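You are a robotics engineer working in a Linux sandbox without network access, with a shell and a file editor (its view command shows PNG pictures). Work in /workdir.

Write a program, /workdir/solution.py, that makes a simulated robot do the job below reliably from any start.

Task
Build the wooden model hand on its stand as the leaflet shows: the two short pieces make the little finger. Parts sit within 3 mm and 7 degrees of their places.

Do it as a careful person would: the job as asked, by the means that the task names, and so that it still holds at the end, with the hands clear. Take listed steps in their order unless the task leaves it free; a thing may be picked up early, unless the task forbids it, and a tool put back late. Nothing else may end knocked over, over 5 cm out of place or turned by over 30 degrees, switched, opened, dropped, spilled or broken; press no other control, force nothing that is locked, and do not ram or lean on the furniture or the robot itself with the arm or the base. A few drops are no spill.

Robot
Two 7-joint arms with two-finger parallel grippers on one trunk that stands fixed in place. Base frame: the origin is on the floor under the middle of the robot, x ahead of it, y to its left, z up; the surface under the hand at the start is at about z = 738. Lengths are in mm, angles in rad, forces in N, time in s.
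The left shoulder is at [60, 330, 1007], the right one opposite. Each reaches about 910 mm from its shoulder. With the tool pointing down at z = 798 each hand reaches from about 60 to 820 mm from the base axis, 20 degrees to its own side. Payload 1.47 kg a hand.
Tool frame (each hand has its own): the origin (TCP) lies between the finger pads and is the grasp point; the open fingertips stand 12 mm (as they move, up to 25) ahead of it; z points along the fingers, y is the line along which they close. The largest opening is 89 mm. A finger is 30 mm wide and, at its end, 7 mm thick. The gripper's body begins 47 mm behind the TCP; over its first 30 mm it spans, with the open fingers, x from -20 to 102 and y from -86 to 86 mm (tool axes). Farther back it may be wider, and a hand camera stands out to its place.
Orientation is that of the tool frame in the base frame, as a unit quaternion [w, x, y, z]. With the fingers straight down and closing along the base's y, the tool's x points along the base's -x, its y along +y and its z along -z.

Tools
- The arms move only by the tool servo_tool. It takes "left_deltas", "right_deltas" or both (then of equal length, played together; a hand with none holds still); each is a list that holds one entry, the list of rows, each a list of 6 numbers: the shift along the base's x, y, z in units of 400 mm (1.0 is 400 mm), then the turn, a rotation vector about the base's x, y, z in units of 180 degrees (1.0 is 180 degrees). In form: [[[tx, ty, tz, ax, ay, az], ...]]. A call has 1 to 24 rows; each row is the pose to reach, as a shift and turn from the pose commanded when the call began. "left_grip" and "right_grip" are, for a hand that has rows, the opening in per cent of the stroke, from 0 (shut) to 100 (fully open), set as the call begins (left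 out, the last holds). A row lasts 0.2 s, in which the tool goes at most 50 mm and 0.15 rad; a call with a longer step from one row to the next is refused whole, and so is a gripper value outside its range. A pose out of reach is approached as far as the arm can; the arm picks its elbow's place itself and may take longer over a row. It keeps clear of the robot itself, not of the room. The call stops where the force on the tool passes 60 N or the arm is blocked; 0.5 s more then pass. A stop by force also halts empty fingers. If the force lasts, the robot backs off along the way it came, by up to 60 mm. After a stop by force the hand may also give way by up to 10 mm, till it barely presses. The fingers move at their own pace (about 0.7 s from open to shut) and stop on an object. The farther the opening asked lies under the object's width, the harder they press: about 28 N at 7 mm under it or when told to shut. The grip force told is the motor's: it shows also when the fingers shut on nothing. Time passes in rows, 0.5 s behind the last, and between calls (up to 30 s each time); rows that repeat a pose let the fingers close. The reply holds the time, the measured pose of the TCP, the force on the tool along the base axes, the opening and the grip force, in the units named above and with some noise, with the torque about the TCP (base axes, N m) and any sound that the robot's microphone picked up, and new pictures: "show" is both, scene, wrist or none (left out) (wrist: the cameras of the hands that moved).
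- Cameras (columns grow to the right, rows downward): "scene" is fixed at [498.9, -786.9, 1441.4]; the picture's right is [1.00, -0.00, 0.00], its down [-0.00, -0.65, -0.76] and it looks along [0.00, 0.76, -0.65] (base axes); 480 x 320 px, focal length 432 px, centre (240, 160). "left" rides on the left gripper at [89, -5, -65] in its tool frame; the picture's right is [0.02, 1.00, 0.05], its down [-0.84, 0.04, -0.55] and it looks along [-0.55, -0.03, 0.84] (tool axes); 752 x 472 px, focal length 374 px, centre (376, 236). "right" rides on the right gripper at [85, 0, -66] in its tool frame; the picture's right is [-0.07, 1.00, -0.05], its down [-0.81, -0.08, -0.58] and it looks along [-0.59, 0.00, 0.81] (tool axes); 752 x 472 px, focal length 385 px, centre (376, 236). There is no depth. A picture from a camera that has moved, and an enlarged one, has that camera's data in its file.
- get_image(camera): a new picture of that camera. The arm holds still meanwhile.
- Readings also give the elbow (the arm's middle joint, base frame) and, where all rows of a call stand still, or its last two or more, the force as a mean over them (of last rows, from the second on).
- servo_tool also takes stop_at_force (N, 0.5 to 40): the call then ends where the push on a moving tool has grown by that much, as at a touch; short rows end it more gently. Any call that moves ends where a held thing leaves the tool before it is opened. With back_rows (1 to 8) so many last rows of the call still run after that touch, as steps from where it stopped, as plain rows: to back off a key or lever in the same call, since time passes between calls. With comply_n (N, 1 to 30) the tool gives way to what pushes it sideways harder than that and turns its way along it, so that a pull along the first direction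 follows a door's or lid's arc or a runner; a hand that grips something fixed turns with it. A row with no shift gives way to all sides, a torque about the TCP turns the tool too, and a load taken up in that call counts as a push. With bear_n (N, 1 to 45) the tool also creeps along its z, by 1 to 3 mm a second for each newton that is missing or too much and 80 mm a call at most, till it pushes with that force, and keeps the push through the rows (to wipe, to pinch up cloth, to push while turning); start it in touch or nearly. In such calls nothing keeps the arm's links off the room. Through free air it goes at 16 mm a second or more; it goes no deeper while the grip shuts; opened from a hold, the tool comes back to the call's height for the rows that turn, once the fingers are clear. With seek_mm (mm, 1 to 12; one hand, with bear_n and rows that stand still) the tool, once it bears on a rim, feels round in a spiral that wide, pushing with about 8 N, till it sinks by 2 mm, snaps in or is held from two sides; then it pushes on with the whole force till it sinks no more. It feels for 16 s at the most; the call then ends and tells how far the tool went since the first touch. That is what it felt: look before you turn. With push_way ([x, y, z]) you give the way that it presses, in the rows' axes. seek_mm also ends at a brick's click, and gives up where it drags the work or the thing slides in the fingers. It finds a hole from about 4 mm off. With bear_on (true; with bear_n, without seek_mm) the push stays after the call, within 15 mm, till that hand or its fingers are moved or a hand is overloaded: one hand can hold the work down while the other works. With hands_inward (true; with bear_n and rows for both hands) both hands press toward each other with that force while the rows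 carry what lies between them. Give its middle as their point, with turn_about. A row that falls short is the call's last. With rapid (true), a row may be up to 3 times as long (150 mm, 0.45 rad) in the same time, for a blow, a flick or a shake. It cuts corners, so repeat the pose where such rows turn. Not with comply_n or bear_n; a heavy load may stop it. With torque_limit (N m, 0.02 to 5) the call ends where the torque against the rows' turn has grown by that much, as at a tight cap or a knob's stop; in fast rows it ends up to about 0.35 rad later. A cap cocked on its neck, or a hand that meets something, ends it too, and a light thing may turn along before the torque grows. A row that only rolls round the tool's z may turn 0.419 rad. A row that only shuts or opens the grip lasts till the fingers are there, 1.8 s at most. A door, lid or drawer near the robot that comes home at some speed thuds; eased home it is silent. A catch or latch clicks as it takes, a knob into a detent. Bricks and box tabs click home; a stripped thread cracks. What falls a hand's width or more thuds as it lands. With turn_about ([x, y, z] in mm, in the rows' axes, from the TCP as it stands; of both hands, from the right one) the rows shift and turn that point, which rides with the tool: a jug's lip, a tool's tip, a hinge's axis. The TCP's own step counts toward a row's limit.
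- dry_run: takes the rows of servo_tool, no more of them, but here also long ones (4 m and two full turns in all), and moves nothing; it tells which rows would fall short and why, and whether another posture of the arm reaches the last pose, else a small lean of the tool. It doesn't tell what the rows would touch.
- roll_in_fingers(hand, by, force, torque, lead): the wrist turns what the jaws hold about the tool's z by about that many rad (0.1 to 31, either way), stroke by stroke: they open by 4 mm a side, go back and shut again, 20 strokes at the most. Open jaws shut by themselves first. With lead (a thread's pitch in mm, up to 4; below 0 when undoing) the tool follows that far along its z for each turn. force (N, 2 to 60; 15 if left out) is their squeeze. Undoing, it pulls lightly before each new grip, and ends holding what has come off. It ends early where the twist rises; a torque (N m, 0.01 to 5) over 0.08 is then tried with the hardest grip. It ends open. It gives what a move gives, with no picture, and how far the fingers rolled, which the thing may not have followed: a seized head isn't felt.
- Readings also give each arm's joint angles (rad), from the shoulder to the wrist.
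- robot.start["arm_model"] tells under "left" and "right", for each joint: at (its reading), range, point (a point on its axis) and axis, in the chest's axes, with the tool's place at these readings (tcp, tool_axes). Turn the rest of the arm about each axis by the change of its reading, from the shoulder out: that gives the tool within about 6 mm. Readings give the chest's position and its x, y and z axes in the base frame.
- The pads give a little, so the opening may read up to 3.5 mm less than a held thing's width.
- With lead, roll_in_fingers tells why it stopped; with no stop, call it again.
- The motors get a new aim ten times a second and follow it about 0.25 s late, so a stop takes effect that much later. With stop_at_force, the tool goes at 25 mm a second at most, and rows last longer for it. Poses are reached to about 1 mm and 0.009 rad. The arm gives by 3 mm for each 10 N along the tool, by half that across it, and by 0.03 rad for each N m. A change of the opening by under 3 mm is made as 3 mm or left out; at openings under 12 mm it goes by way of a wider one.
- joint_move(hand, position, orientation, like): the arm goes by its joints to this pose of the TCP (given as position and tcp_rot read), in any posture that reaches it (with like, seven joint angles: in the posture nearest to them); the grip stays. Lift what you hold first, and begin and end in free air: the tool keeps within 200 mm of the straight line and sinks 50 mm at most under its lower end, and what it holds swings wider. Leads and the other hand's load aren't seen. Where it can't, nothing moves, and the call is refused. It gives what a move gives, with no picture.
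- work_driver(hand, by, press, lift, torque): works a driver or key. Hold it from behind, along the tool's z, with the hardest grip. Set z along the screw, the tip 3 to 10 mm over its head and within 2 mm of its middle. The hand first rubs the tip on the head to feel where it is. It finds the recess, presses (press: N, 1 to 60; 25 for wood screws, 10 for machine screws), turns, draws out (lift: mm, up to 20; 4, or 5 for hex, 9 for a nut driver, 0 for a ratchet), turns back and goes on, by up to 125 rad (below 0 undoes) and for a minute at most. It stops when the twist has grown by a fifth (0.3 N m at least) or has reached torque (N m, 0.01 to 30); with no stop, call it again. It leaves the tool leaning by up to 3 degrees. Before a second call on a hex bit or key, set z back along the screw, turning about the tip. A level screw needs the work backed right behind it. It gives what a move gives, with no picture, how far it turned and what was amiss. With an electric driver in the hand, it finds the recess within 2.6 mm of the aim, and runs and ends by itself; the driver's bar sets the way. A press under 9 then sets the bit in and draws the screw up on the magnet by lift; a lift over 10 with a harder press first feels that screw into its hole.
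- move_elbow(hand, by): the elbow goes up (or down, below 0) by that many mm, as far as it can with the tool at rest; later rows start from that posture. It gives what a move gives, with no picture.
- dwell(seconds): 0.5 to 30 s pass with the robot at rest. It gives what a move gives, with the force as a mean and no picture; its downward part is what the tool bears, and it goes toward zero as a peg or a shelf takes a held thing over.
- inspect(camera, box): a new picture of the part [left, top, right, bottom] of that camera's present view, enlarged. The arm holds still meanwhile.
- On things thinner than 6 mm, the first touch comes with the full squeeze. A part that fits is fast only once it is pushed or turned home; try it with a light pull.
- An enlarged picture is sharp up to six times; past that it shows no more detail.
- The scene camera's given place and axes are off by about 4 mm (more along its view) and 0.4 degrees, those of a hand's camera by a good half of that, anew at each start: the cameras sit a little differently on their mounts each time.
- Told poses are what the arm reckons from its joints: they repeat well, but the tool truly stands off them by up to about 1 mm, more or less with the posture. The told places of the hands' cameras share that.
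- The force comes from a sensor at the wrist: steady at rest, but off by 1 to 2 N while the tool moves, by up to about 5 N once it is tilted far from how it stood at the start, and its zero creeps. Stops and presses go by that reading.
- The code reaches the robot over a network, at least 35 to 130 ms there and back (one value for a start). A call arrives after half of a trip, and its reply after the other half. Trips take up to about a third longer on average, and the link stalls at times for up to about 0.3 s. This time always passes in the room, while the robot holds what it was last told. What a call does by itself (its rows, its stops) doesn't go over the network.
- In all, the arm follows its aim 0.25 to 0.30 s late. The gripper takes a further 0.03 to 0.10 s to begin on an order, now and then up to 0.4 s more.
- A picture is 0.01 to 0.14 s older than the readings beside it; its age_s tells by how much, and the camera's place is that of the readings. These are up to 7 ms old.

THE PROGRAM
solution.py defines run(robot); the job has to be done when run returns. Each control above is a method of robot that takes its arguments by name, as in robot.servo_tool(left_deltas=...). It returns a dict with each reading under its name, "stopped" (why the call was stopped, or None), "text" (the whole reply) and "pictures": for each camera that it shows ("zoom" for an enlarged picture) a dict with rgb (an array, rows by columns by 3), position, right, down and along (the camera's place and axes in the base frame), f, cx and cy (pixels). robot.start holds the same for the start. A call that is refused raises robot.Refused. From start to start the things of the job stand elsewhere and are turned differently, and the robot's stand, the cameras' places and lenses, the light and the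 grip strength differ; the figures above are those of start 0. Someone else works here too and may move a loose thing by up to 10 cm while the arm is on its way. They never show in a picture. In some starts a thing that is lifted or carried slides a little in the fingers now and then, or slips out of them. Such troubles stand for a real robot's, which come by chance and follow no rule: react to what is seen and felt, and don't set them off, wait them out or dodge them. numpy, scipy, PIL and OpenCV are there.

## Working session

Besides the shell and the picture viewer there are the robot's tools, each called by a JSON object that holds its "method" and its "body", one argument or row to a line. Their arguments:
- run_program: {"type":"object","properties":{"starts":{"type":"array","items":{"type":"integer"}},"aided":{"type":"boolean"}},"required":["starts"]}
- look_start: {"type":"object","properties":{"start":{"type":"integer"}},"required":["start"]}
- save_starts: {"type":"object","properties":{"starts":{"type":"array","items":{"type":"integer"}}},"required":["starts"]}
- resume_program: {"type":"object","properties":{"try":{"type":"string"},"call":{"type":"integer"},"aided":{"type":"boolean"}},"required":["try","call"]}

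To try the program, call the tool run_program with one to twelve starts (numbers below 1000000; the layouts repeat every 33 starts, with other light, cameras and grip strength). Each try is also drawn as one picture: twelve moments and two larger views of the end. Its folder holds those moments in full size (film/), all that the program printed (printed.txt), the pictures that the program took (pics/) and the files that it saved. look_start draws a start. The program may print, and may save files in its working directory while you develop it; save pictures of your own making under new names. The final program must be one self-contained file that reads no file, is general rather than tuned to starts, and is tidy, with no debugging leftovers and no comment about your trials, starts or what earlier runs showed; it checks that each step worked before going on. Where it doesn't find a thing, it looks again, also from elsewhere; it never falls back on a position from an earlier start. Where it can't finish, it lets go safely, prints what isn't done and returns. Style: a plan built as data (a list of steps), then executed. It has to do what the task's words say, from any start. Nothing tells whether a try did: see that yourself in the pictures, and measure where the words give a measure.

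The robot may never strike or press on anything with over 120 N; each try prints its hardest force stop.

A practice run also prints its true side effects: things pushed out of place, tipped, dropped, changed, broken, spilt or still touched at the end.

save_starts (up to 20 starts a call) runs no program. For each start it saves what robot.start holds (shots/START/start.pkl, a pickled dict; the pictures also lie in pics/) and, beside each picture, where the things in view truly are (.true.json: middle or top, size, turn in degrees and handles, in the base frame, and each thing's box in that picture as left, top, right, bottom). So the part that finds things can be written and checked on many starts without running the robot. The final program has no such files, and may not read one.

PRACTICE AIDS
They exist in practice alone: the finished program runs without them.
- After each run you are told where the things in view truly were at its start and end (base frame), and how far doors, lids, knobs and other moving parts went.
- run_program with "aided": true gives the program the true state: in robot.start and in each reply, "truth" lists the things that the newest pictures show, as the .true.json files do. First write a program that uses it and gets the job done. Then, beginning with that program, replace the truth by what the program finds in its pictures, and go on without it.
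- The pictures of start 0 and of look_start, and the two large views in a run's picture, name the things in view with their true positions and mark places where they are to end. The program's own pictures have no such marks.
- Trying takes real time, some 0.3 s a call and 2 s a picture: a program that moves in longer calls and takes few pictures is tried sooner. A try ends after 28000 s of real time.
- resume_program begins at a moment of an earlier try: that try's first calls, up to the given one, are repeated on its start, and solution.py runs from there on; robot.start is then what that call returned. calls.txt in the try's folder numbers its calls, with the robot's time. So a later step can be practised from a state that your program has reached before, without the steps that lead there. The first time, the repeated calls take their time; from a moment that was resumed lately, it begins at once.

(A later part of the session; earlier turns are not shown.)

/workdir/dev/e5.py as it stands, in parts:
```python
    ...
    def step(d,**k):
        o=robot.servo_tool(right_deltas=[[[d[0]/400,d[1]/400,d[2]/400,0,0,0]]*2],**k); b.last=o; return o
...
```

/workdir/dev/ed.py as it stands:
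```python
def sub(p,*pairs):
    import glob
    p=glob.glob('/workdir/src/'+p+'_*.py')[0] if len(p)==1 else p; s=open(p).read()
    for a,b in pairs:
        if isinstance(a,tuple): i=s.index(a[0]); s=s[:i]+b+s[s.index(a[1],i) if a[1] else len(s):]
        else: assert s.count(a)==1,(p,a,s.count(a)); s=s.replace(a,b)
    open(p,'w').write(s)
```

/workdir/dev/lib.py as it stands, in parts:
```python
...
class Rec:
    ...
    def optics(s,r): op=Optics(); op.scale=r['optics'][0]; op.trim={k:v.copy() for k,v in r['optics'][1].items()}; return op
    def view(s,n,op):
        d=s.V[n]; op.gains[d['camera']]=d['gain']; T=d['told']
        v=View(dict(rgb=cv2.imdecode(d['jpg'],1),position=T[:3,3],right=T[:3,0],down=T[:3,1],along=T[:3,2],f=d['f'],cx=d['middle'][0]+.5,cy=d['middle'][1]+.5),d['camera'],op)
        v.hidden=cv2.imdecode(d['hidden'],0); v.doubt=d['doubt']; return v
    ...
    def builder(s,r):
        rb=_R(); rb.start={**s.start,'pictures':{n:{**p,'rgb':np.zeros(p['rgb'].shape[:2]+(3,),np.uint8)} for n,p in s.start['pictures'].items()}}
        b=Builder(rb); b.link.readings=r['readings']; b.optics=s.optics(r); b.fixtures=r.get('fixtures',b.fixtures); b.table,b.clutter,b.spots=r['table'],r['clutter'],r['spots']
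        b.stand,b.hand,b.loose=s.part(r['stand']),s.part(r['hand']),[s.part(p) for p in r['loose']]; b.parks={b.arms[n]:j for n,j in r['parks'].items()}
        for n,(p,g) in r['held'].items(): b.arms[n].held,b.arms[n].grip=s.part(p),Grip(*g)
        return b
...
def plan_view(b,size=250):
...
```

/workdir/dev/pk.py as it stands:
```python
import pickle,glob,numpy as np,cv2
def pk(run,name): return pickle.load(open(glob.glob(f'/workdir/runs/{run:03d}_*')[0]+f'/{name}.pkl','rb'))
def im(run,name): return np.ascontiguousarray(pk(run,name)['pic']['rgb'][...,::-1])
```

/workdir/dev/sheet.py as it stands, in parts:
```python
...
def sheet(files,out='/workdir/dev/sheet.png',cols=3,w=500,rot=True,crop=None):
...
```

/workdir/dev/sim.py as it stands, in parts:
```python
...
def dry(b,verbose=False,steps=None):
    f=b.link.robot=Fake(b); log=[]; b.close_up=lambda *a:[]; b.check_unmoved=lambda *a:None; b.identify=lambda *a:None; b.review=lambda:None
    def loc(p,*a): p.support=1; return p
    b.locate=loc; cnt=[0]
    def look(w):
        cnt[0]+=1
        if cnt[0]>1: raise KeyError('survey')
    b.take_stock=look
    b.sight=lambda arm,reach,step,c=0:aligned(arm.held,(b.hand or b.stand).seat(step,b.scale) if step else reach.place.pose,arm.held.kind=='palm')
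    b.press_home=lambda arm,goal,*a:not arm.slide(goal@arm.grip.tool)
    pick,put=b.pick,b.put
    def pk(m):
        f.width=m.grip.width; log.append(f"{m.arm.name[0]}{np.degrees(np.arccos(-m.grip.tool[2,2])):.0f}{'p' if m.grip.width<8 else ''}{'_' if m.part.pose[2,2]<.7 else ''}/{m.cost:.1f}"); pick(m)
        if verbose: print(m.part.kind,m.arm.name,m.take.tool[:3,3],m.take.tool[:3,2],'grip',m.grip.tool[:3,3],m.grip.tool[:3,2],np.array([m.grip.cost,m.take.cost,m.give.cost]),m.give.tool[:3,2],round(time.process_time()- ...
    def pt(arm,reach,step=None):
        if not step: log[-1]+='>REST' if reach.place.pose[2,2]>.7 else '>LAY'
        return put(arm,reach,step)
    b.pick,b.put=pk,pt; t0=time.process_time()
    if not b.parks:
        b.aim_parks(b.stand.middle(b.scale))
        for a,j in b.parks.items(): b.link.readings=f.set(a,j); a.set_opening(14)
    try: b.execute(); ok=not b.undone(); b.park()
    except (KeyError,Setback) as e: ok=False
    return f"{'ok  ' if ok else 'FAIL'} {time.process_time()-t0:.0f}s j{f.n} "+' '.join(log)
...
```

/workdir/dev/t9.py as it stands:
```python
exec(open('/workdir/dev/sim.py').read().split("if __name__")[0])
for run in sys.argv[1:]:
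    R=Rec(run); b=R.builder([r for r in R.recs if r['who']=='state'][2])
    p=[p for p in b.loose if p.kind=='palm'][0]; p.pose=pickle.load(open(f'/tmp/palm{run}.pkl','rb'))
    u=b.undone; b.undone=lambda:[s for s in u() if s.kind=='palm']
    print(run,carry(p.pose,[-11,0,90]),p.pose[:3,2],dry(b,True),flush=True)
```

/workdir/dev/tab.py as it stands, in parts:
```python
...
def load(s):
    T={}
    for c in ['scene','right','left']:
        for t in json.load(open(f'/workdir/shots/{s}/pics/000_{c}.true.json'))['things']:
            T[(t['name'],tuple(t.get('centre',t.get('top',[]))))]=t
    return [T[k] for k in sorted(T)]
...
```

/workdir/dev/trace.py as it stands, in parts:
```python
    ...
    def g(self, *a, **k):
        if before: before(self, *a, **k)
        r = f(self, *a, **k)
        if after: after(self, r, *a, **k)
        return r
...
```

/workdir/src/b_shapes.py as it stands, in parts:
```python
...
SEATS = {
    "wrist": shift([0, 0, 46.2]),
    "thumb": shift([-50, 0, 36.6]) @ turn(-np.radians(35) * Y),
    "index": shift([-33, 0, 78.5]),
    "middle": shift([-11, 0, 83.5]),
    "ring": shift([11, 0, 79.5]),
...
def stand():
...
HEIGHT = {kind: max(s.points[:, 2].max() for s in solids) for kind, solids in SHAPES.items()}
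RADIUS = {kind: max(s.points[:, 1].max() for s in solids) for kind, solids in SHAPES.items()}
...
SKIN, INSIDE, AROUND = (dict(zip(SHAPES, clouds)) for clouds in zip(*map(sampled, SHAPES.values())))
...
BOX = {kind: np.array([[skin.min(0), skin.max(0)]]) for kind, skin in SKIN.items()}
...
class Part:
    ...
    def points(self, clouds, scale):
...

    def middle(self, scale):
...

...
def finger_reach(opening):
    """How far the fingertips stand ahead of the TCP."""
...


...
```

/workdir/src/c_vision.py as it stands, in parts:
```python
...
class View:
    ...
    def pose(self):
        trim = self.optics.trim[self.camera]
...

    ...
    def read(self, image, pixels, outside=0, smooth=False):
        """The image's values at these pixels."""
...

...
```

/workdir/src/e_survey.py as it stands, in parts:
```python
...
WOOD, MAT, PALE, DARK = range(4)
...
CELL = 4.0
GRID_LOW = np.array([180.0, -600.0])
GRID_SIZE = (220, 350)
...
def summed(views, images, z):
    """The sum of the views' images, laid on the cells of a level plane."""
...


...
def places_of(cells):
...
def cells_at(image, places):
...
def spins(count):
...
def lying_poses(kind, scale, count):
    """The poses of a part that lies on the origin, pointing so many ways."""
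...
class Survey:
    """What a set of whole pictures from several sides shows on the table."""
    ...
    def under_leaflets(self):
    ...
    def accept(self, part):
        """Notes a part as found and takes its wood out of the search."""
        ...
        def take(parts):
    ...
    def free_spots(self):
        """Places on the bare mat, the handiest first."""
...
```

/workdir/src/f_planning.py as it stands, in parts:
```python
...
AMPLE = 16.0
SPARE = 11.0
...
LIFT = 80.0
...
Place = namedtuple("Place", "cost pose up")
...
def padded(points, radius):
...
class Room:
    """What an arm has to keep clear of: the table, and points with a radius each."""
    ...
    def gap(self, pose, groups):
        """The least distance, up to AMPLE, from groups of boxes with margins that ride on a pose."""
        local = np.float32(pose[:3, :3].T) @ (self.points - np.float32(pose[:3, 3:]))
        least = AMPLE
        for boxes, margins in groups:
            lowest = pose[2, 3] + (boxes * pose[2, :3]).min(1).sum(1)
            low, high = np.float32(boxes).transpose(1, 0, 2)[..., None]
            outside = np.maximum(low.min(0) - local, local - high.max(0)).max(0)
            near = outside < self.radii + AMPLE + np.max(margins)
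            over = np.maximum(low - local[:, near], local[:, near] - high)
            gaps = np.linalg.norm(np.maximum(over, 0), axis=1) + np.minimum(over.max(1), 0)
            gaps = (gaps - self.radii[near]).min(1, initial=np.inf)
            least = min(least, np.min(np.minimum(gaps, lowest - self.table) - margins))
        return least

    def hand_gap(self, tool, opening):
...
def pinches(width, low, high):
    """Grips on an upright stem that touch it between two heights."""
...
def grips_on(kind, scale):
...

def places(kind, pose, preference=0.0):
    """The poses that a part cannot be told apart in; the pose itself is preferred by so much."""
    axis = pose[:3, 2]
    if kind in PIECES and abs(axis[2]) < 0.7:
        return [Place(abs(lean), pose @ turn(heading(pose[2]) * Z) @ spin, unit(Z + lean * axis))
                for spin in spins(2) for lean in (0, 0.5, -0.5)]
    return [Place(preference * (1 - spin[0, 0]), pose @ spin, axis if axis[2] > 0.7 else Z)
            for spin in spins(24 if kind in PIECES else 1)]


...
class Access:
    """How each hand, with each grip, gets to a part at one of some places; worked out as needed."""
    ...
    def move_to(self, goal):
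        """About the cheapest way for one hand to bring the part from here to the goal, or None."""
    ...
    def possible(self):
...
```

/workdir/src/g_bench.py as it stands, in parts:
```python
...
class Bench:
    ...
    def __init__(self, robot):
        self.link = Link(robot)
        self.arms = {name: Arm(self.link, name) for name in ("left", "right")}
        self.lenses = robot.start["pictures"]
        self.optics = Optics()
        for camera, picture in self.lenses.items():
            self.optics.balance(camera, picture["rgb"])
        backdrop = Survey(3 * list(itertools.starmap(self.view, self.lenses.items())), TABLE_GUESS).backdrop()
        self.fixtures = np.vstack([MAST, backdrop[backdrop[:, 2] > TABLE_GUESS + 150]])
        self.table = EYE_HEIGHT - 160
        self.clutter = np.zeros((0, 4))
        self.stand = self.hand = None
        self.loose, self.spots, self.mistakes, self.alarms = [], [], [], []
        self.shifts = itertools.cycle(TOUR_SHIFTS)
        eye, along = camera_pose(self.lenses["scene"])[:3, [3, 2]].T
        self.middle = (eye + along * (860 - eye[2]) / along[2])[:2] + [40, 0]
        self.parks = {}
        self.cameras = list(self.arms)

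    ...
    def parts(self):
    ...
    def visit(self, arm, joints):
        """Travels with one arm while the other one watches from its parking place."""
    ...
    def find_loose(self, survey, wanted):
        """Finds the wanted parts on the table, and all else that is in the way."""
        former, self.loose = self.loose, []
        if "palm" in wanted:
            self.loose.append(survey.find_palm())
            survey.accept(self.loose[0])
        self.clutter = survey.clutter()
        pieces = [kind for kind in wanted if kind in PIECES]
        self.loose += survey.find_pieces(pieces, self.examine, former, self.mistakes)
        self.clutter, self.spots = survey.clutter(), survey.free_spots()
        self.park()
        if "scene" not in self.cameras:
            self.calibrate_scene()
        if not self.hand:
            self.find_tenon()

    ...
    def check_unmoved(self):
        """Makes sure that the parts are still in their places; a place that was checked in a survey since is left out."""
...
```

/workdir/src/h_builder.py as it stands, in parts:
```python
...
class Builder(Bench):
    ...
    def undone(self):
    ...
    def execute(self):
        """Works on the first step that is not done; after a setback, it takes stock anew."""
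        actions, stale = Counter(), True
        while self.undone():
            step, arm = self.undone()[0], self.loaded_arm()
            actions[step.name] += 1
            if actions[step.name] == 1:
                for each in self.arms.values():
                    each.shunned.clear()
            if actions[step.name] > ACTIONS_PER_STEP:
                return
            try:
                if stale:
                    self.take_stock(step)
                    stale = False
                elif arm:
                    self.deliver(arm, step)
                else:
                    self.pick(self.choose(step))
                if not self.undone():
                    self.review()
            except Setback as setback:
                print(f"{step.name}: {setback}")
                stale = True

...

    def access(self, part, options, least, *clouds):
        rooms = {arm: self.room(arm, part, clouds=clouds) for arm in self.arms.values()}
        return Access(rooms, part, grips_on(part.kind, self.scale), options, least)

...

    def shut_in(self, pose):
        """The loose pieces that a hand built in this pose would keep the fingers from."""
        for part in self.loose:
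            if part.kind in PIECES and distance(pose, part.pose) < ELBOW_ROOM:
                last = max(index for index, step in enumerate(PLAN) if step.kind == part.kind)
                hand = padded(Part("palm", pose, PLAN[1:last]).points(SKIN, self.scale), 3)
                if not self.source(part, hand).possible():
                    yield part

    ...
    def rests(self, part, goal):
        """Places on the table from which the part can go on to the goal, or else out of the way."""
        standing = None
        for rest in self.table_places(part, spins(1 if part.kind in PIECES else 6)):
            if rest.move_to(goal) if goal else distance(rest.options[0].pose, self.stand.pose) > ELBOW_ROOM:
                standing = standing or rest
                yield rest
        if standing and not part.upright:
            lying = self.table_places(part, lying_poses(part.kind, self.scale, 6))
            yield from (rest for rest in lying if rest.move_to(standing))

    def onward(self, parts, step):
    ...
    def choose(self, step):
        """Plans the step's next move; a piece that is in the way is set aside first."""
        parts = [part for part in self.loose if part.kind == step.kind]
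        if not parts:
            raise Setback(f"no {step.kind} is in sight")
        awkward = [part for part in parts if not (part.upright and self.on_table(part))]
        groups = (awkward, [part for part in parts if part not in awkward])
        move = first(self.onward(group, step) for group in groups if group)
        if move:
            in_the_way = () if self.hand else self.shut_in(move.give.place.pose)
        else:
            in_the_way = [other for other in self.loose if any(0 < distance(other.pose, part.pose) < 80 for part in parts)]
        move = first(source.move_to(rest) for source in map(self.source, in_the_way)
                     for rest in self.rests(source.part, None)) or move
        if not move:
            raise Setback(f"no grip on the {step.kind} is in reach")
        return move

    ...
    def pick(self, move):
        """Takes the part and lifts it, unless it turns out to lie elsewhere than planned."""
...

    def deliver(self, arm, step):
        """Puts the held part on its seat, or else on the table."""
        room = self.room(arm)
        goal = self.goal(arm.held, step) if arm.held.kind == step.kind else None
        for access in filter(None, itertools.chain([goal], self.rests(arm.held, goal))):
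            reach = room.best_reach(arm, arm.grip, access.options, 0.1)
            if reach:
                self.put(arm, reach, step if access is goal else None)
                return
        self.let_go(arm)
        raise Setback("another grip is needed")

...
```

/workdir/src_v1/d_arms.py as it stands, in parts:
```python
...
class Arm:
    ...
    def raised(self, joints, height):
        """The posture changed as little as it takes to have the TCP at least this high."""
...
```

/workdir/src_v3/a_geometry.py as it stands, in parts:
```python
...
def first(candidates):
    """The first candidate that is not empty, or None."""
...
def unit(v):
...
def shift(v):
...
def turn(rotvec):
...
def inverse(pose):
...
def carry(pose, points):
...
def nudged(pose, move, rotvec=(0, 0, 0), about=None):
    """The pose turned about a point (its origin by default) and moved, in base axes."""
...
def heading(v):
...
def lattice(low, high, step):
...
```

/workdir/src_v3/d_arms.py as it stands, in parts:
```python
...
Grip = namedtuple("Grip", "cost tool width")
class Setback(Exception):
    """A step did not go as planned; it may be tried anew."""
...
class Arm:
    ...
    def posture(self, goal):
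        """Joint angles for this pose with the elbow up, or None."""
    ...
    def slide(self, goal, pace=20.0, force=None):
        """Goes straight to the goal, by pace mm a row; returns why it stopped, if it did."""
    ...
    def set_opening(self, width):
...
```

```bash
cd /workdir && cat > /tmp/e6.py <<'EOF'
import sys; sys.path.insert(0,'/workdir/dev')
from ed import sub
sub('f',('''    peg_foot = shift(scale * SEATS["middle"][:3, 3])
''',''),
('''    grips += [Grip(cost + 3, peg_foot @ spin @ tool, width)
              for cost, tool, width in pinches(*scale * np.array([5.8, 2.5, 10.2])) for spin in spins(12)]
''','''    for finger, dislike in (("middle", 3), ("index", 9), ("little", 9), ("thumb", 11)):
        foot = shift((scale - 1) * SEATS[finger][:3, 3]) @ SEATS[finger]
        grips += [Grip(cost + dislike, foot @ spin @ tool, width)
                  for cost, tool, width in pinches(*scale * np.array([5.8, 2.5, 10.2])) for spin in spins(12)]
'''))
EOF
python3 /tmp/e6.py; python3 dev/t9.py 224 220 & python3 dev/t9.py 225 > /tmp/o; wait; cat /tmp/o; python3 - <<'EOF'
exec(open('/workdir/dev/lib.py').read())
ims=[]
for run in ('224','225'):
    R=Rec(run); b=R.builder([r for r in R.recs if r['who']=='state'][2])
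    p=[p for p in b.loose if p.kind=='palm'][0]; p.pose=pickle.load(open(f'/tmp/palm{run}.pkl','rb')); ims.append(plan_view(b))
    G=grips_on('palm',b.scale); print(len(G))
    for a in b.arms.values():
        room=b.room(a,p); bare=Room(b.table,[np.array([[0,0,0,0.]])])
        ok=[g for g in G if bare.hand_gap(p.pose@g.tool,g.width+SPARE)>1.5]; rc=[g for g in ok if a.posture(p.pose@g.tool) is not None]
        print(run,a.name,len(ok),len(rc),sorted([round(float(room.hand_gap(p.pose@g.tool,g.width+SPARE)),1) for g in rc])[-4:])
cv2.imwrite('/workdir/dev/sheet.png',np.hstack(ims))
EOF
```

```text
palm: no grip on the palm is in reach
224 [ 878.77 -283.93  760.37] [ 0.68 -0.73 -0.1 ] FAIL 2s j0 
palm right [ 715.4  -141.48  774.24] [ 0.    0.11 -0.99] grip [-11.63 -20.21 105.9 ] [ 0.  1. -0.] [7.6  1.77 1.23] [ 0.15  0.99 -0.  ] 3.8
220 [ 719.17 -123.84  755.91] [-0.27 -0.96 -0.11] ok   4s j3 r90p_/10.6
palm: no grip on the palm is in reach
225 [822.9  182.96 760.55] [ 0.35  0.93 -0.1 ] FAIL 4s j0 
443
224 left 4 0 []
224 right 4 0 []
381
225 left 4 0 []
225 right 4 0 []
```

View /workdir/dev/sheet.png

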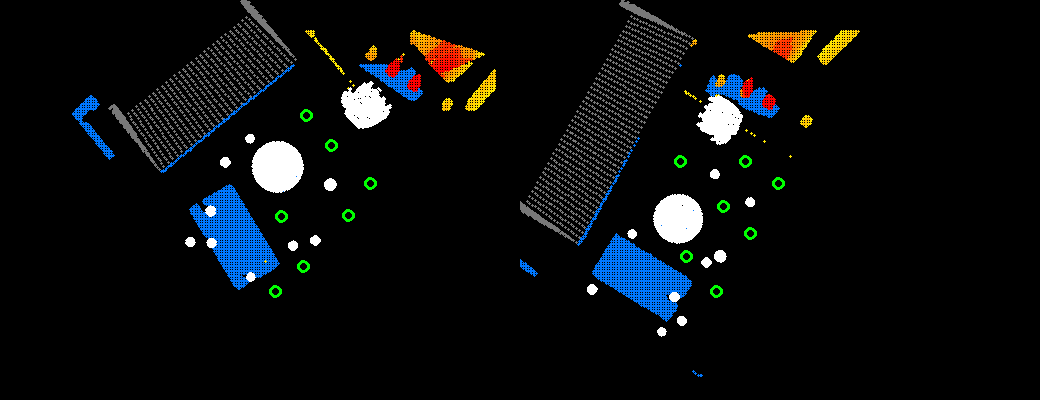

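```bash
cd /workdir && python3 - <<'EOF'
import sys; sys.path.insert(0,'/workdir/dev')
from ed import sub
sub('f',('(("middle", 3), ("index", 9), ("little", 9), ("thumb", 11))','(("middle", 3), ("thumb", 11))'))
exec(open('/workdir/dev/lib.py').read())
ims=[]
for run in ('208','211','218','213','222','234','212','215'):
    R=Rec(run); t=[r for r in R.recs if r['who']=='tour'][0]; st=[r for r in R.recs if r['who']=='state'][0]; op=R.optics(st)
    views=[R.view(n,op) for n in t['views']]; S=Survey(views,st['table'])
    spots=[np.dstack([cv2.morphologyEx(np.log(v.light+20),cv2.MORPH_BLACKHAT,np.ones((11,11)))>0.15,np.ones_like(v.light)]).astype(np.float32)*(v.hidden==0)[...,None] for v in views]
    d,seen=cv2.split(summed(views,spots,S.table+14.5*op.scale)); d=d/np.maximum(seen,1)
    lab,n=ndimage.label(S.boards&S.top&(S.raised[...,PALE]>.5)); k=np.argmax(np.bincount(lab.ravel())[1:])+1; c=np.int32(ndimage.center_of_mass(lab==k))
    im=np.uint8(np.dstack([S.boards*120,np.clip(d*300,0,255),(d>.4)*255])); im=np.pad(im,((40,40),(40,40),(0,0)))[c[0]:c[0]+80,c[1]:c[1]+80]
    ims.append(cv2.resize(im,(320,320),interpolation=0))
sheet(ims,cols=4,w=320,rot=False)
EOF
```

```text
(no output)
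```

View /workdir/dev/sheet.png

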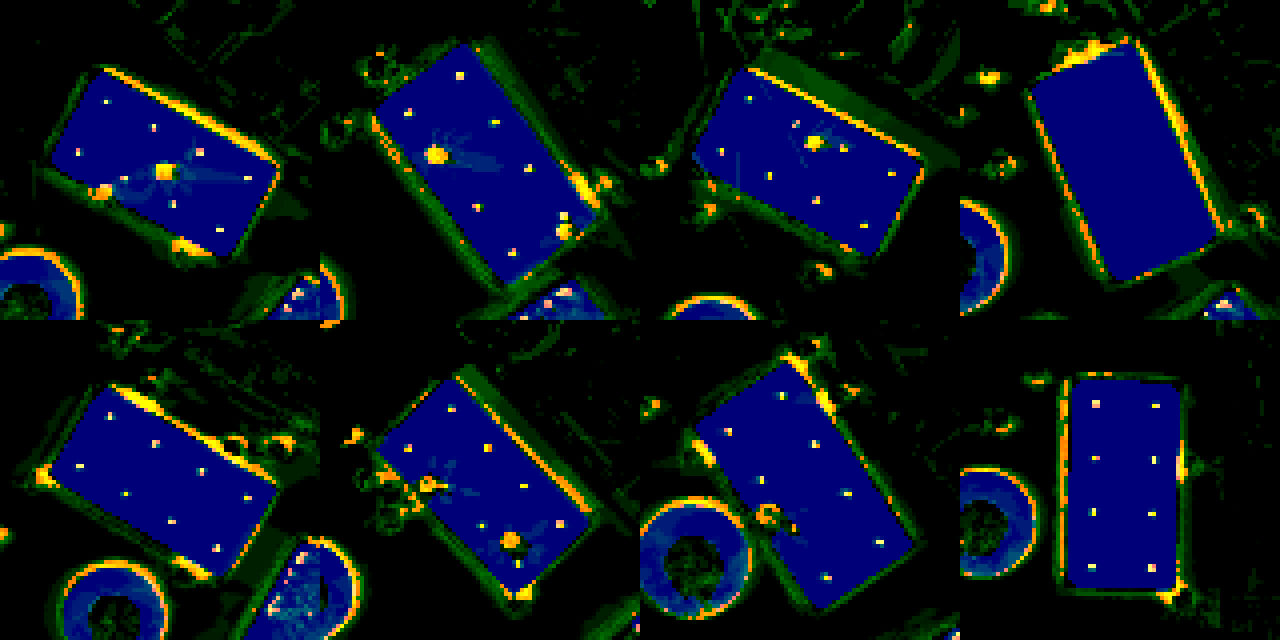

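```bash
cd /workdir && cat > /tmp/e7.py <<'EOF'
import sys; sys.path.insert(0,'/workdir/dev')
from ed import sub
sub('e',(('    def clutter(self)','        wood = ndimage.maximum_filter(self.wood, (1, 1, 3))'),'''    def space_around(self, parts):
        """How far each cell of the table lies from the nearest of these parts."""
        free = np.ones(GRID_SIZE, bool)
        free[0, 0] = False
        for part in parts:
            cells = np.int32((part.points(SKIN, self.optics.scale)[:, :2] - GRID_LOW) / CELL + 0.5)
            free[tuple(np.clip(cells, 0, np.array(GRID_SIZE) - 1).T)] = False
        return ndimage.distance_transform_edt(free) * CELL

    def board_pegs(self):
        """The cells in which a peg may stand on a board: there, the pictures have a dark spot."""
        spots = [cv2.morphologyEx(np.log(view.light + 20), cv2.MORPH_BLACKHAT, np.ones((11, 11))) > 0.15
                 for view in self.views]
        votes = [np.float32((spot - 0.25) * (view.hidden == 0)) for view, spot in zip(self.views, spots)]
        pegs = summed(self.views, votes, self.table + 14.5) > 0
        pegs &= ndimage.binary_erosion(ndimage.binary_fill_holes(self.boards), iterations=3)
        return ndimage.binary_dilation(pegs & (self.space_around(part for part in self.parts if not part.upright) > 6))

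    def clutter(self):
        """Points, each with a radius, on all that is no part of the kit."""
        places = places_of(np.dstack(np.indices(GRID_SIZE)))
        open_top = self.inland & ~self.under_leaflets() & (self.space_around(self.parts) > 14)
        pegs = self.board_pegs()
        boards = (self.boards | pegs) & self.top
        heights = np.where(pegs, 17.5, 10.5) * self.optics.scale
        clouds = [padded(np.c_[places[boards], self.table + heights[boards]], 2.0)]
'''))
sub('f',('''@functools.lru_cache
def grips_on''','''def end_grips(length):
    """Grips that take a lying piece by its ends."""
    for tilt, offset, spin in itertools.product((0, 0.4, -0.4, 0.8, -0.8), (0, 11, -11), spins(2)):
        tool = (shift(length / 2 * Z) @ turn((tilt - np.pi / 2) * Z) @ turn(np.pi / 2 * X) @ spin
                @ shift([offset, 0, 4 - finger_reach(length)]))
        yield Grip(6 + tilt ** 2 + abs(offset) / 10, tool, length)


@functools.lru_cache
def grips_on'''),
('''        return [grip for share in (0.38, 0.27, 0.58)
                for grip in pinches(*scale * np.array([2 * RADIUS[kind], share * HEIGHT[kind], top]))]
''','''        grips = [grip for share in (0.38, 0.27, 0.58)
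                 for grip in pinches(*scale * np.array([2 * RADIUS[kind], share * HEIGHT[kind], top]))]
        return [*grips, *end_grips(scale * HEIGHT[kind])]
'''))
EOF
python3 /tmp/e7.py
cat > dev/t10.py <<'EOF'
# t10.py RUN N : plans for pieces that lie at random free places near the way of a carry
exec(open('/workdir/dev/sim.py').read().split("if __name__")[0])
import io
N=int(sys.argv[1])
for run in sys.argv[2:]:
  R=Rec(run); sts=[r for r in R.recs if r['who']=='state']; t=[r for r in R.recs if r['who']=='tour'][0]; op=R.optics(sts[0])
  S=Survey([R.view(n,op) for n in t['views']],sts[0]['table']); [S.accept(R.part(p)) for p in [sts[0]['stand'],*sts[0]['loose']]]; C=S.clutter()
  sts=[s for s in sts if s['hand'] and not s['held']]; rng=np.random.default_rng(int(run)); out=[]
  while len(out)<N:
    b=R.builder(sts[rng.integers(len(sts))]); b.clutter=C; step=b.undone()[0]; p=[p for p in b.loose if p.kind==step.kind][0]
    xy=p.pose[:2,3]+rng.random()*(b.stand.pose[:2,3]-p.pose[:2,3])+rng.normal(0,55,2)
    if not cells_at(S.top&ndimage.binary_dilation(S.inland,iterations=8),xy[None])[0]: continue
    lev=15.1 if np.linalg.norm(xy-b.stand.pose[:2,3])<50 else 12 if cells_at(ndimage.binary_erosion(S.boards),xy[None])[0] else 0
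    p.pose=shift([*xy,b.table+lev*b.scale])@lying_poses(p.kind,b.scale,36)[rng.integers(36)]
    if b.room(b.arms['left'],p).gap(shift(2*Z)@p.pose,[(b.scale*BOX[p.kind],0)])<-.5: continue
    u=b.undone; b.undone=lambda:[s for s in u() if s is step]; b.loose=[q for q in b.loose if q is p or q.kind!=p.kind]
    with contextlib.redirect_stdout(io.StringIO()) as o: r=dry(b)
    out.append(r)
    if r[0]=='F' or 'LAY' in r: print(' ',run,step.kind,xy.round(),lev,'stand %.0f'%np.linalg.norm(xy-b.stand.pose[:2,3]),'leaflet %.0f'%((xy-S.leaflets[0].middle)@S.leaflets[0].back),r,o.getvalue().strip()[-30:],flush=True)
  print(run,sum(r[0]=='o' for r in out),'/',N,flush=True)
EOF
timeout 550 python3 dev/t10.py 14 209 212 214 & timeout 550 python3 dev/t10.py 14 213 243 219 > /tmp/o; wait; cat /tmp/o
```

```text
  209 long tip [ 536. -101.] 0 stand 110 leaflet -294 ok   48s j7 r110_/5.2>LAY l90_/3.6 
  209 long tip [ 632. -139.] 0 stand 94 leaflet -230 FAIL 4s j0  ip on the long tip is in reach
  209 short joint [560.  54.] 12 stand 122 leaflet -197 FAIL 1s j0  on the short joint is in reach
  209 short tip [ 550. -115.] 0 stand 107 leaflet -289 FAIL 80s j0  p on the short tip is in reach
209 11 / 14
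  212 long joint [ 487. -132.] 0 stand 120 leaflet -301 ok   13s j6 r90_/6.9>LAY r75_/3.1 
  212 long tip [694. -72.] 0 stand 96 leaflet -90 FAIL 1s j0  ip on the long tip is in reach
  212 short joint [ 745. -192.] 0 stand 165 leaflet -101 FAIL 55s j0  on the short joint is in reach
  212 long joint [ 732. -128.] 0 stand 130 leaflet -83 ok   20s j9 r90_/10.0>LAY r90_/3.0 
  212 long joint [ 681. -126.] 0 stand 80 leaflet -127 FAIL 3s j0   on the long joint is in reach
  212 long tip [ 688. -185.] 0 stand 115 leaflet -148 FAIL 1s j0  ip on the long tip is in reach
  212 long tip [460. -59.] 12 stand 151 leaflet -291 ok   24s j7 r90_/7.7>LAY r90_/2.9 
212 10 / 14
  214 thumb [739. -18.] 0 stand 86 leaflet -227 FAIL 0s j0   grip on the thumb is in reach
  214 long tip [680. -18.] 0 stand 86 leaflet -258 FAIL 3s j0  ip on the long tip is in reach
  214 thumb [668.   1.] 0 stand 74 leaflet -248 ok   9s j11 l90_/10.2>LAY l90_/3.1 
  214 long tip [677. -71.] 0 stand 138 leaflet -305 ok   6s j12 r110_/5.7>LAY l90_/3.0 
  214 short tip [501. 139.] 12 stand 222 leaflet -217 FAIL 46s j0  p on the short tip is in reach
  214 long joint [785.  70.] 0 stand 77 leaflet -128 FAIL 2s j0   on the long joint is in reach
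  213 long tip [667.  27.] 0 stand 115 leaflet -91 FAIL 1s j0  ip on the long tip is in reach
  213 long joint [738. -62.] 0 stand 117 leaflet -84 ok   9s j9 r110_/4.8>LAY r90_/3.4 
  213 long tip [552. -88.] 0 stand 71 leaflet -251 FAIL 5s j0  ip on the long tip is in reach
  213 long joint [692.  33.] 0 stand 133 leaflet -66 FAIL 1s j0   on the long joint is in reach
  213 short joint [578.   3.] 0 stand 93 leaflet -177 FAIL 106s j2 r0/0.1>REST on the short joint is in reach
  213 long joint [735.  -6.] 0 stand 135 leaflet -54 FAIL 7s j0   on the long joint is in reach
  213 long tip [609.  28.] 0 stand 108 leaflet -137 ok   12s j11 r110_/5.2>LAY r90_/3.3 
213 9 / 14
  243 short tip [ 424. -194.] 0 stand 90 leaflet -233 FAIL 6s j0  p on the short tip is in reach
  243 long joint [ 344. -214.] 0 stand 87 leaflet -312 FAIL 3s j0   on the long joint is in reach
  243 long tip [370. -49.] 0 stand 80 leaflet -290 ok   45s j8 r110_/4.7>LAY l90_/3.6 
243 12 / 14
  219 long joint [733. 108.] 0 stand 86 leaflet -72 FAIL 1s j0   on the long joint is in reach
  219 long tip [603.  77.] 0 stand 79 leaflet -169 ok   10s j7 l90_/9.8>LAY l75_/3.0 
  219 long joint [611. 190.] 0 stand 65 leaflet -70 FAIL 5s j4 l20/0.1>REST  on the long joint is in reach
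  219 long tip [545. 225.] 0 stand 138 leaflet -77 ok   45s j15 l110_/5.1>LAY r40_/5.9>REST l0/1.0 
  219 short tip [610. 253.] 0 stand 121 leaflet -18 FAIL 1s j0  p on the short tip is in reach
  219 short tip [731.  81.] 0 stand 98 leaflet -96 FAIL 69s j0  p on the short tip is in reach
  219 short tip [679. 206.] 0 stand 72 leaflet -20 FAIL 3s j0  p on the short tip is in reach
  219 long tip [589. 173.] 0 stand 72 leaflet -96 FAIL 3s j0  ip on the long tip is in reach
  219 short joint [330. 218.] 0 stand 332 leaflet -201 FAIL 49s j0  on the short joint is in reach
```

```bash
cd /workdir && cat > /tmp/e8.py <<'EOF'
import sys; sys.path.insert(0,'/workdir/dev')
from ed import sub
sub('f',('''def places(kind''','''def pushers(part, way, scale):
    """Ways to set the shut fingertips just behind a lying part, as grips of no width."""
    skin = part.points(SKIN, scale)
    fingers = lattice([-15, -6, -15], [15, 6, 0], 3) + finger_reach(0) * Z
    for lean, side, roll in itertools.product((0.15, 0.55, 0.95), spins(8), spins(4)):
        tool = turn(heading(way) * Z) @ side @ turn((np.pi - lean) * Y) @ roll
        tips = carry(tool, fingers)
        tips = tips[tips[:, 2] < tips[:, 2].min() + 11]
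        offset = skin.mean(0) - tips.mean(0)
        offset += (np.min(skin @ way) - np.max((tips + offset) @ way) - 6) * way
        offset[2] = skin[:, 2].min() + 5 - tips[:, 2].min()
        yield Grip(lean, inverse(part.pose) @ shift(offset) @ tool, 0)


def places(kind'''))
sub('g',('''survey.clutter(), survey.free_spots()
''','''survey.clutter(), survey.free_spots(), survey.inland
'''),('self.clutter, self.spots = ','self.clutter, self.spots, self.inland = '),
('self.stand = self.hand = None','self.stand = self.hand = self.inland = None'))
sub('h',
('''                    self.pick(self.choose(step))
''','''                    move = self.choose(step)
                    (self.pick if move.grip.width else self.push)(move)
'''),
(('    def access(self','    def shut_in'),'''    def access(self, part, options, least, clouds=(), grips=None):
        rooms = {arm: self.room(arm, part, clouds=clouds) for arm in self.arms.values()}
        return Access(rooms, part, grips or grips_on(part.kind, self.scale), options, least)

    def source(self, part, *clouds):
        return self.access(part, places(part.kind, part.pose), 1.5, clouds)

'''),
('''if rest.move_to(standing))
''','''if rest.move_to(standing) or goal and rest.move_to(goal))

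    def pushes(self, part):
        """Moves that push a lying part over the mat to where it can be gripped, even if it turns."""
        room, box = self.room(self.arms["left"], part), [(self.scale * BOX[part.kind], 0)]
        for length, spin in itertools.product((50, 90, 130), spins(12)):
            way = length * spin[:3, 0]
            ends = [nudged(part.pose, way, yaw * Z, part.middle(self.scale)) for yaw in (0, np.pi / 2)]
            path = (nudged(part.pose, share * way + 3 * Z) for share in np.linspace(0.1, 1, 10))
            if (cells_at(self.inland, ends[0][None, :2, 3]) and all(room.gap(pose, box) > -3 for pose in path)
                    and all(self.access(part, places(part.kind, end), 1.5).possible() for end in ends)):
                access = self.access(part, [Place(0, part.pose, way / LIFT)], 2.0,
                                     grips=pushers(part, unit(way), self.scale))
                yield access.move_to(access)
'''),
('''        if not move:
            raise Setback(f"no grip''','''        move = move or first(push for part in parts if not part.upright for push in self.pushes(part))
        if not move:
            raise Setback(f"no grip'''),
('''    def deliver(self''','''    def push(self, move):
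        """Pushes the part into the open; where it ends up has to be seen."""
        arm, tool = move.arm, move.take.tool
        arm.set_opening(0)
        self.visit(arm, move.take.empty)
        self.check_unmoved()
        hover = arm.pose
        if not arm.slide(tool, 5, force=6):
            arm.slide(nudged(tool, LIFT * move.take.place.up), 3, force=6)
            arm.slide(tool)
        arm.slide(hover)
        raise Setback(f"the {move.part.kind} had to be pushed into the open")

    def deliver(self'''))
sub('/workdir/dev/sim.py',("    b.pick,b.put=pk,pt;","""    def ps(m):
        log.append(f"PUSH{m.arm.name[0]}{(m.take.place.up[:2]*LIFT).round()}")
        try: push(m)
        except Setback as e:
            if 'pushed' not in str(e): raise
        m.part.pose=nudged(m.part.pose,m.take.place.up*LIFT)
    push=b.push; b.push=ps; b.inland=np.ones(GRID_SIZE,bool) if b.inland is None else b.inland
    b.pick,b.put=pk,pt;"""))
sub('/workdir/dev/t10.py',('b.clutter=C;','b.clutter=C; b.inland=S.inland;'),("or 'LAY' in r","or 'PUSH' in r"))
EOF
python3 /tmp/e8.py
timeout 570 python3 dev/t10.py 14 209 212 214 & timeout 570 python3 dev/t10.py 14 213 243 219 > /tmp/o; wait; cat /tmp/o
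```

```text
  209 long tip [ 632. -139.] 0 stand 94 leaflet -230 ok   56s j9 PUSHr[50.  0.] r90_/3.3>LAY l90_/3.6 
  209 short joint [560.  54.] 12 stand 122 leaflet -197 ok   69s j8 PUSHl[43. 25.] l120_/6.5>LAY l90_/5.2 
209 14 / 14
  212 long tip [694. -72.] 0 stand 96 leaflet -90 ok   7s j8 PUSHl[ 0. 50.] l110_/5.7 
  212 long joint [ 681. -126.] 0 stand 80 leaflet -127 FAIL 32s j0   on the long joint is in reach
  212 long tip [ 688. -185.] 0 stand 115 leaflet -148 ok   4s j7 PUSHr[43. 25.] r90_/4.8 
  213 long tip [667.  27.] 0 stand 115 leaflet -91 ok   38s j11 PUSHl[-43.  25.] l60_/5.6>LAY r90_/3.3 
  213 long tip [552. -88.] 0 stand 71 leaflet -251 ok   29s j9 PUSHl[ -0. -50.] r60_/4.4 
  213 long joint [692.  33.] 0 stand 133 leaflet -66 ok   16s j13 PUSHl[-25.  43.] l90_/9.9>LAY r90_/2.8 
  213 long joint [735.  -6.] 0 stand 135 leaflet -54 ok   63s j9 PUSHl[ 25. -43.] r75_/4.0 
213 14 / 14
  243 short tip [ 424. -194.] 0 stand 90 leaflet -233 ok   21s j8 PUSHr[50.  0.] l90_/4.5 
  243 long joint [ 344. -214.] 0 stand 87 leaflet -312 FAIL 38s j0   on the long joint is in reach
243 13 / 14
  219 long joint [733. 108.] 0 stand 86 leaflet -72 FAIL 28s j0   on the long joint is in reach
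  219 long joint [611. 190.] 0 stand 65 leaflet -70 FAIL 24s j4 l20/0.1>REST  on the long joint is in reach
```

```bash
cd /workdir && cat > /tmp/e9.py <<'EOF'
import sys; sys.path.insert(0,'/workdir/dev')
from ed import sub
sub('f',('''        local = np.float32(pose[:3, :3].T) @ (self.points - np.float32(pose[:3, 3:]))
        least = AMPLE
        for boxes, margins in groups:
            lowest = pose[2, 3] + (boxes * pose[2, :3]).min(1).sum(1)
''','''        lowest = min(np.min((boxes * pose[2, :3]).min(1).sum(1) - margins) for boxes, margins in groups)
        least = min(AMPLE, pose[2, 3] + lowest - self.table)
        if least < -AMPLE / 4:
            return least
        local = np.float32(pose[:3, :3].T) @ (self.points - np.float32(pose[:3, 3:]))
        for boxes, margins in groups:
'''),
('''            gaps = (gaps - self.radii[near]).min(1, initial=np.inf)
            least = min(least, np.min(np.minimum(gaps, lowest - self.table) - margins))
''','''            least = min(least, np.min((gaps - self.radii[near]).min(1, initial=np.inf) - margins))
'''),('if least < -AMPLE / 4:','if least < 0:'))
sub('/workdir/dev/t10.py',("    out.append(r)\n","""    out.append(r)
    if r[0]=='F':
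        c=np.int32([(620-xy[1])/2.4,(1100-xy[0])/2.4]); im=plan_view(b); cv2.circle(im,tuple(map(int,c)),14,(255,0,255)); cv2.imwrite(f'/tmp/fail_{run}_{len(out)}.png',cv2.resize(cv2.getRectSubPix(im,(120,120),tuple(map(float,c))),(240,240)))
"""),(" or 'PUSH' in r",""))
EOF
python3 /tmp/e9.py; rm -f /tmp/fail_*
timeout 570 python3 dev/t10.py 14 212 214 & timeout 570 python3 dev/t10.py 14 243 219 > /tmp/o; wait; cat /tmp/o; python3 - <<'EOF'
exec(open('/workdir/dev/lib.py').read())
sheet([cv2.imread(f) for f in sorted(glob.glob('/tmp/fail_*'))],cols=5,w=240,rot=False)
EOF
```

```text
  212 long joint [ 681. -126.] 0 stand 80 leaflet -127 FAIL 17s j0   on the long joint is in reach
212 13 / 14
  214 long joint [785.  70.] 0 stand 77 leaflet -128 FAIL 3s j0   on the long joint is in reach
  214 long joint [752.  61.] 15.1 stand 43 leaflet -153 FAIL 19s j0   on the long joint is in reach
214 12 / 14
  243 long joint [ 344. -214.] 0 stand 87 leaflet -312 FAIL 20s j0   on the long joint is in reach
243 13 / 14
  219 long joint [733. 108.] 0 stand 86 leaflet -72 FAIL 7s j0   on the long joint is in reach
  219 long joint [611. 190.] 0 stand 65 leaflet -70 FAIL 12s j4 l20/0.1>REST  on the long joint is in reach
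  219 short tip [610. 253.] 0 stand 121 leaflet -18 FAIL 18s j0  p on the short tip is in reach
```

View /workdir/dev/sheet.png

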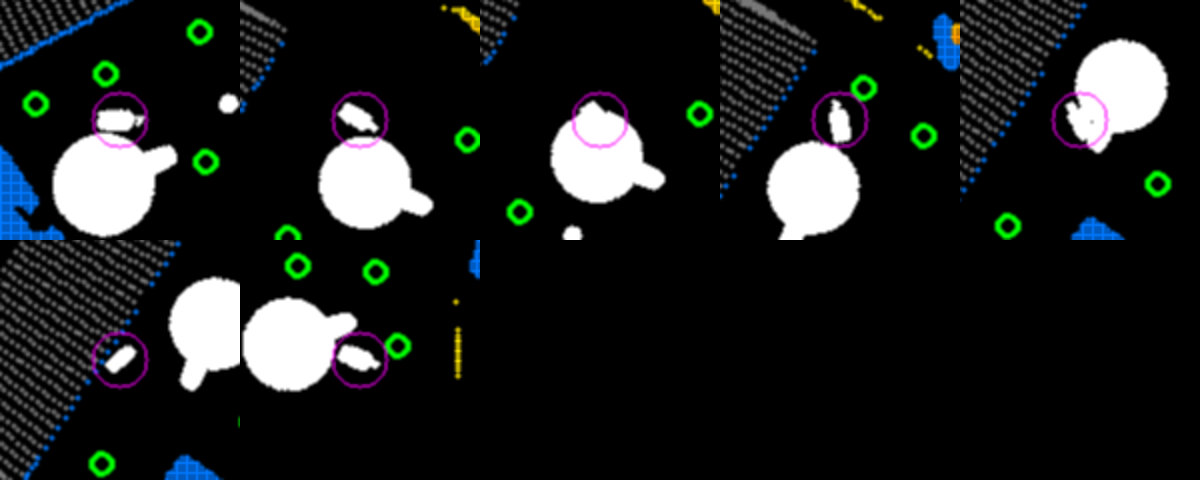

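```bash
cd /workdir && ls . src dev && wc -l src/*.py && cat mk.sh
```

```text
.:
dev
mk.sh
pics
runs
shots
solution.py
src
src_v1
src_v2
src_v3
start0

dev:
base.py
cal.py
cal2.py
col.py
e1.py
e2.py
e3.py
e4.py
e5.py
e6.py
ed.py
ends.py
fault.py
fn.sh
g12.py
g3.py
grip.py
ik0.py
lib.py
mkworlds.py
noway.py
nw.py
ortho.py
p3.py
parks.py
pk.py
proof.py
rect.py
rect2.py
refit.py
rim.py
shapes_fit.py
sheet.png
sheet.py
sheet2.png
show.py
sim.py
st.py
stations.py
sum.py
t1.py
t10.py
t2.py
t3.py
t4.py
t5.py
t6.py
t7.py
t8.py
t9.py
tab.py
tab.txt
tourcheck.py
trace.py
vol.py
worlds

src:
a_geometry.py
b_shapes.py
c_vision.py
d_arms.py
e_survey.py
f_planning.py
g_bench.py
h_builder.py
   84 src/a_geometry.py
  219 src/b_shapes.py
  252 src/c_vision.py
  205 src/d_arms.py
  366 src/e_survey.py
  235 src/f_planning.py
  284 src/g_bench.py
  407 src/h_builder.py
 2052 total
cd /workdir; cat src/[a-h]_*.py dev/trace.py > solution.py && python3 -c "import solution" && wc -l solution.py
```

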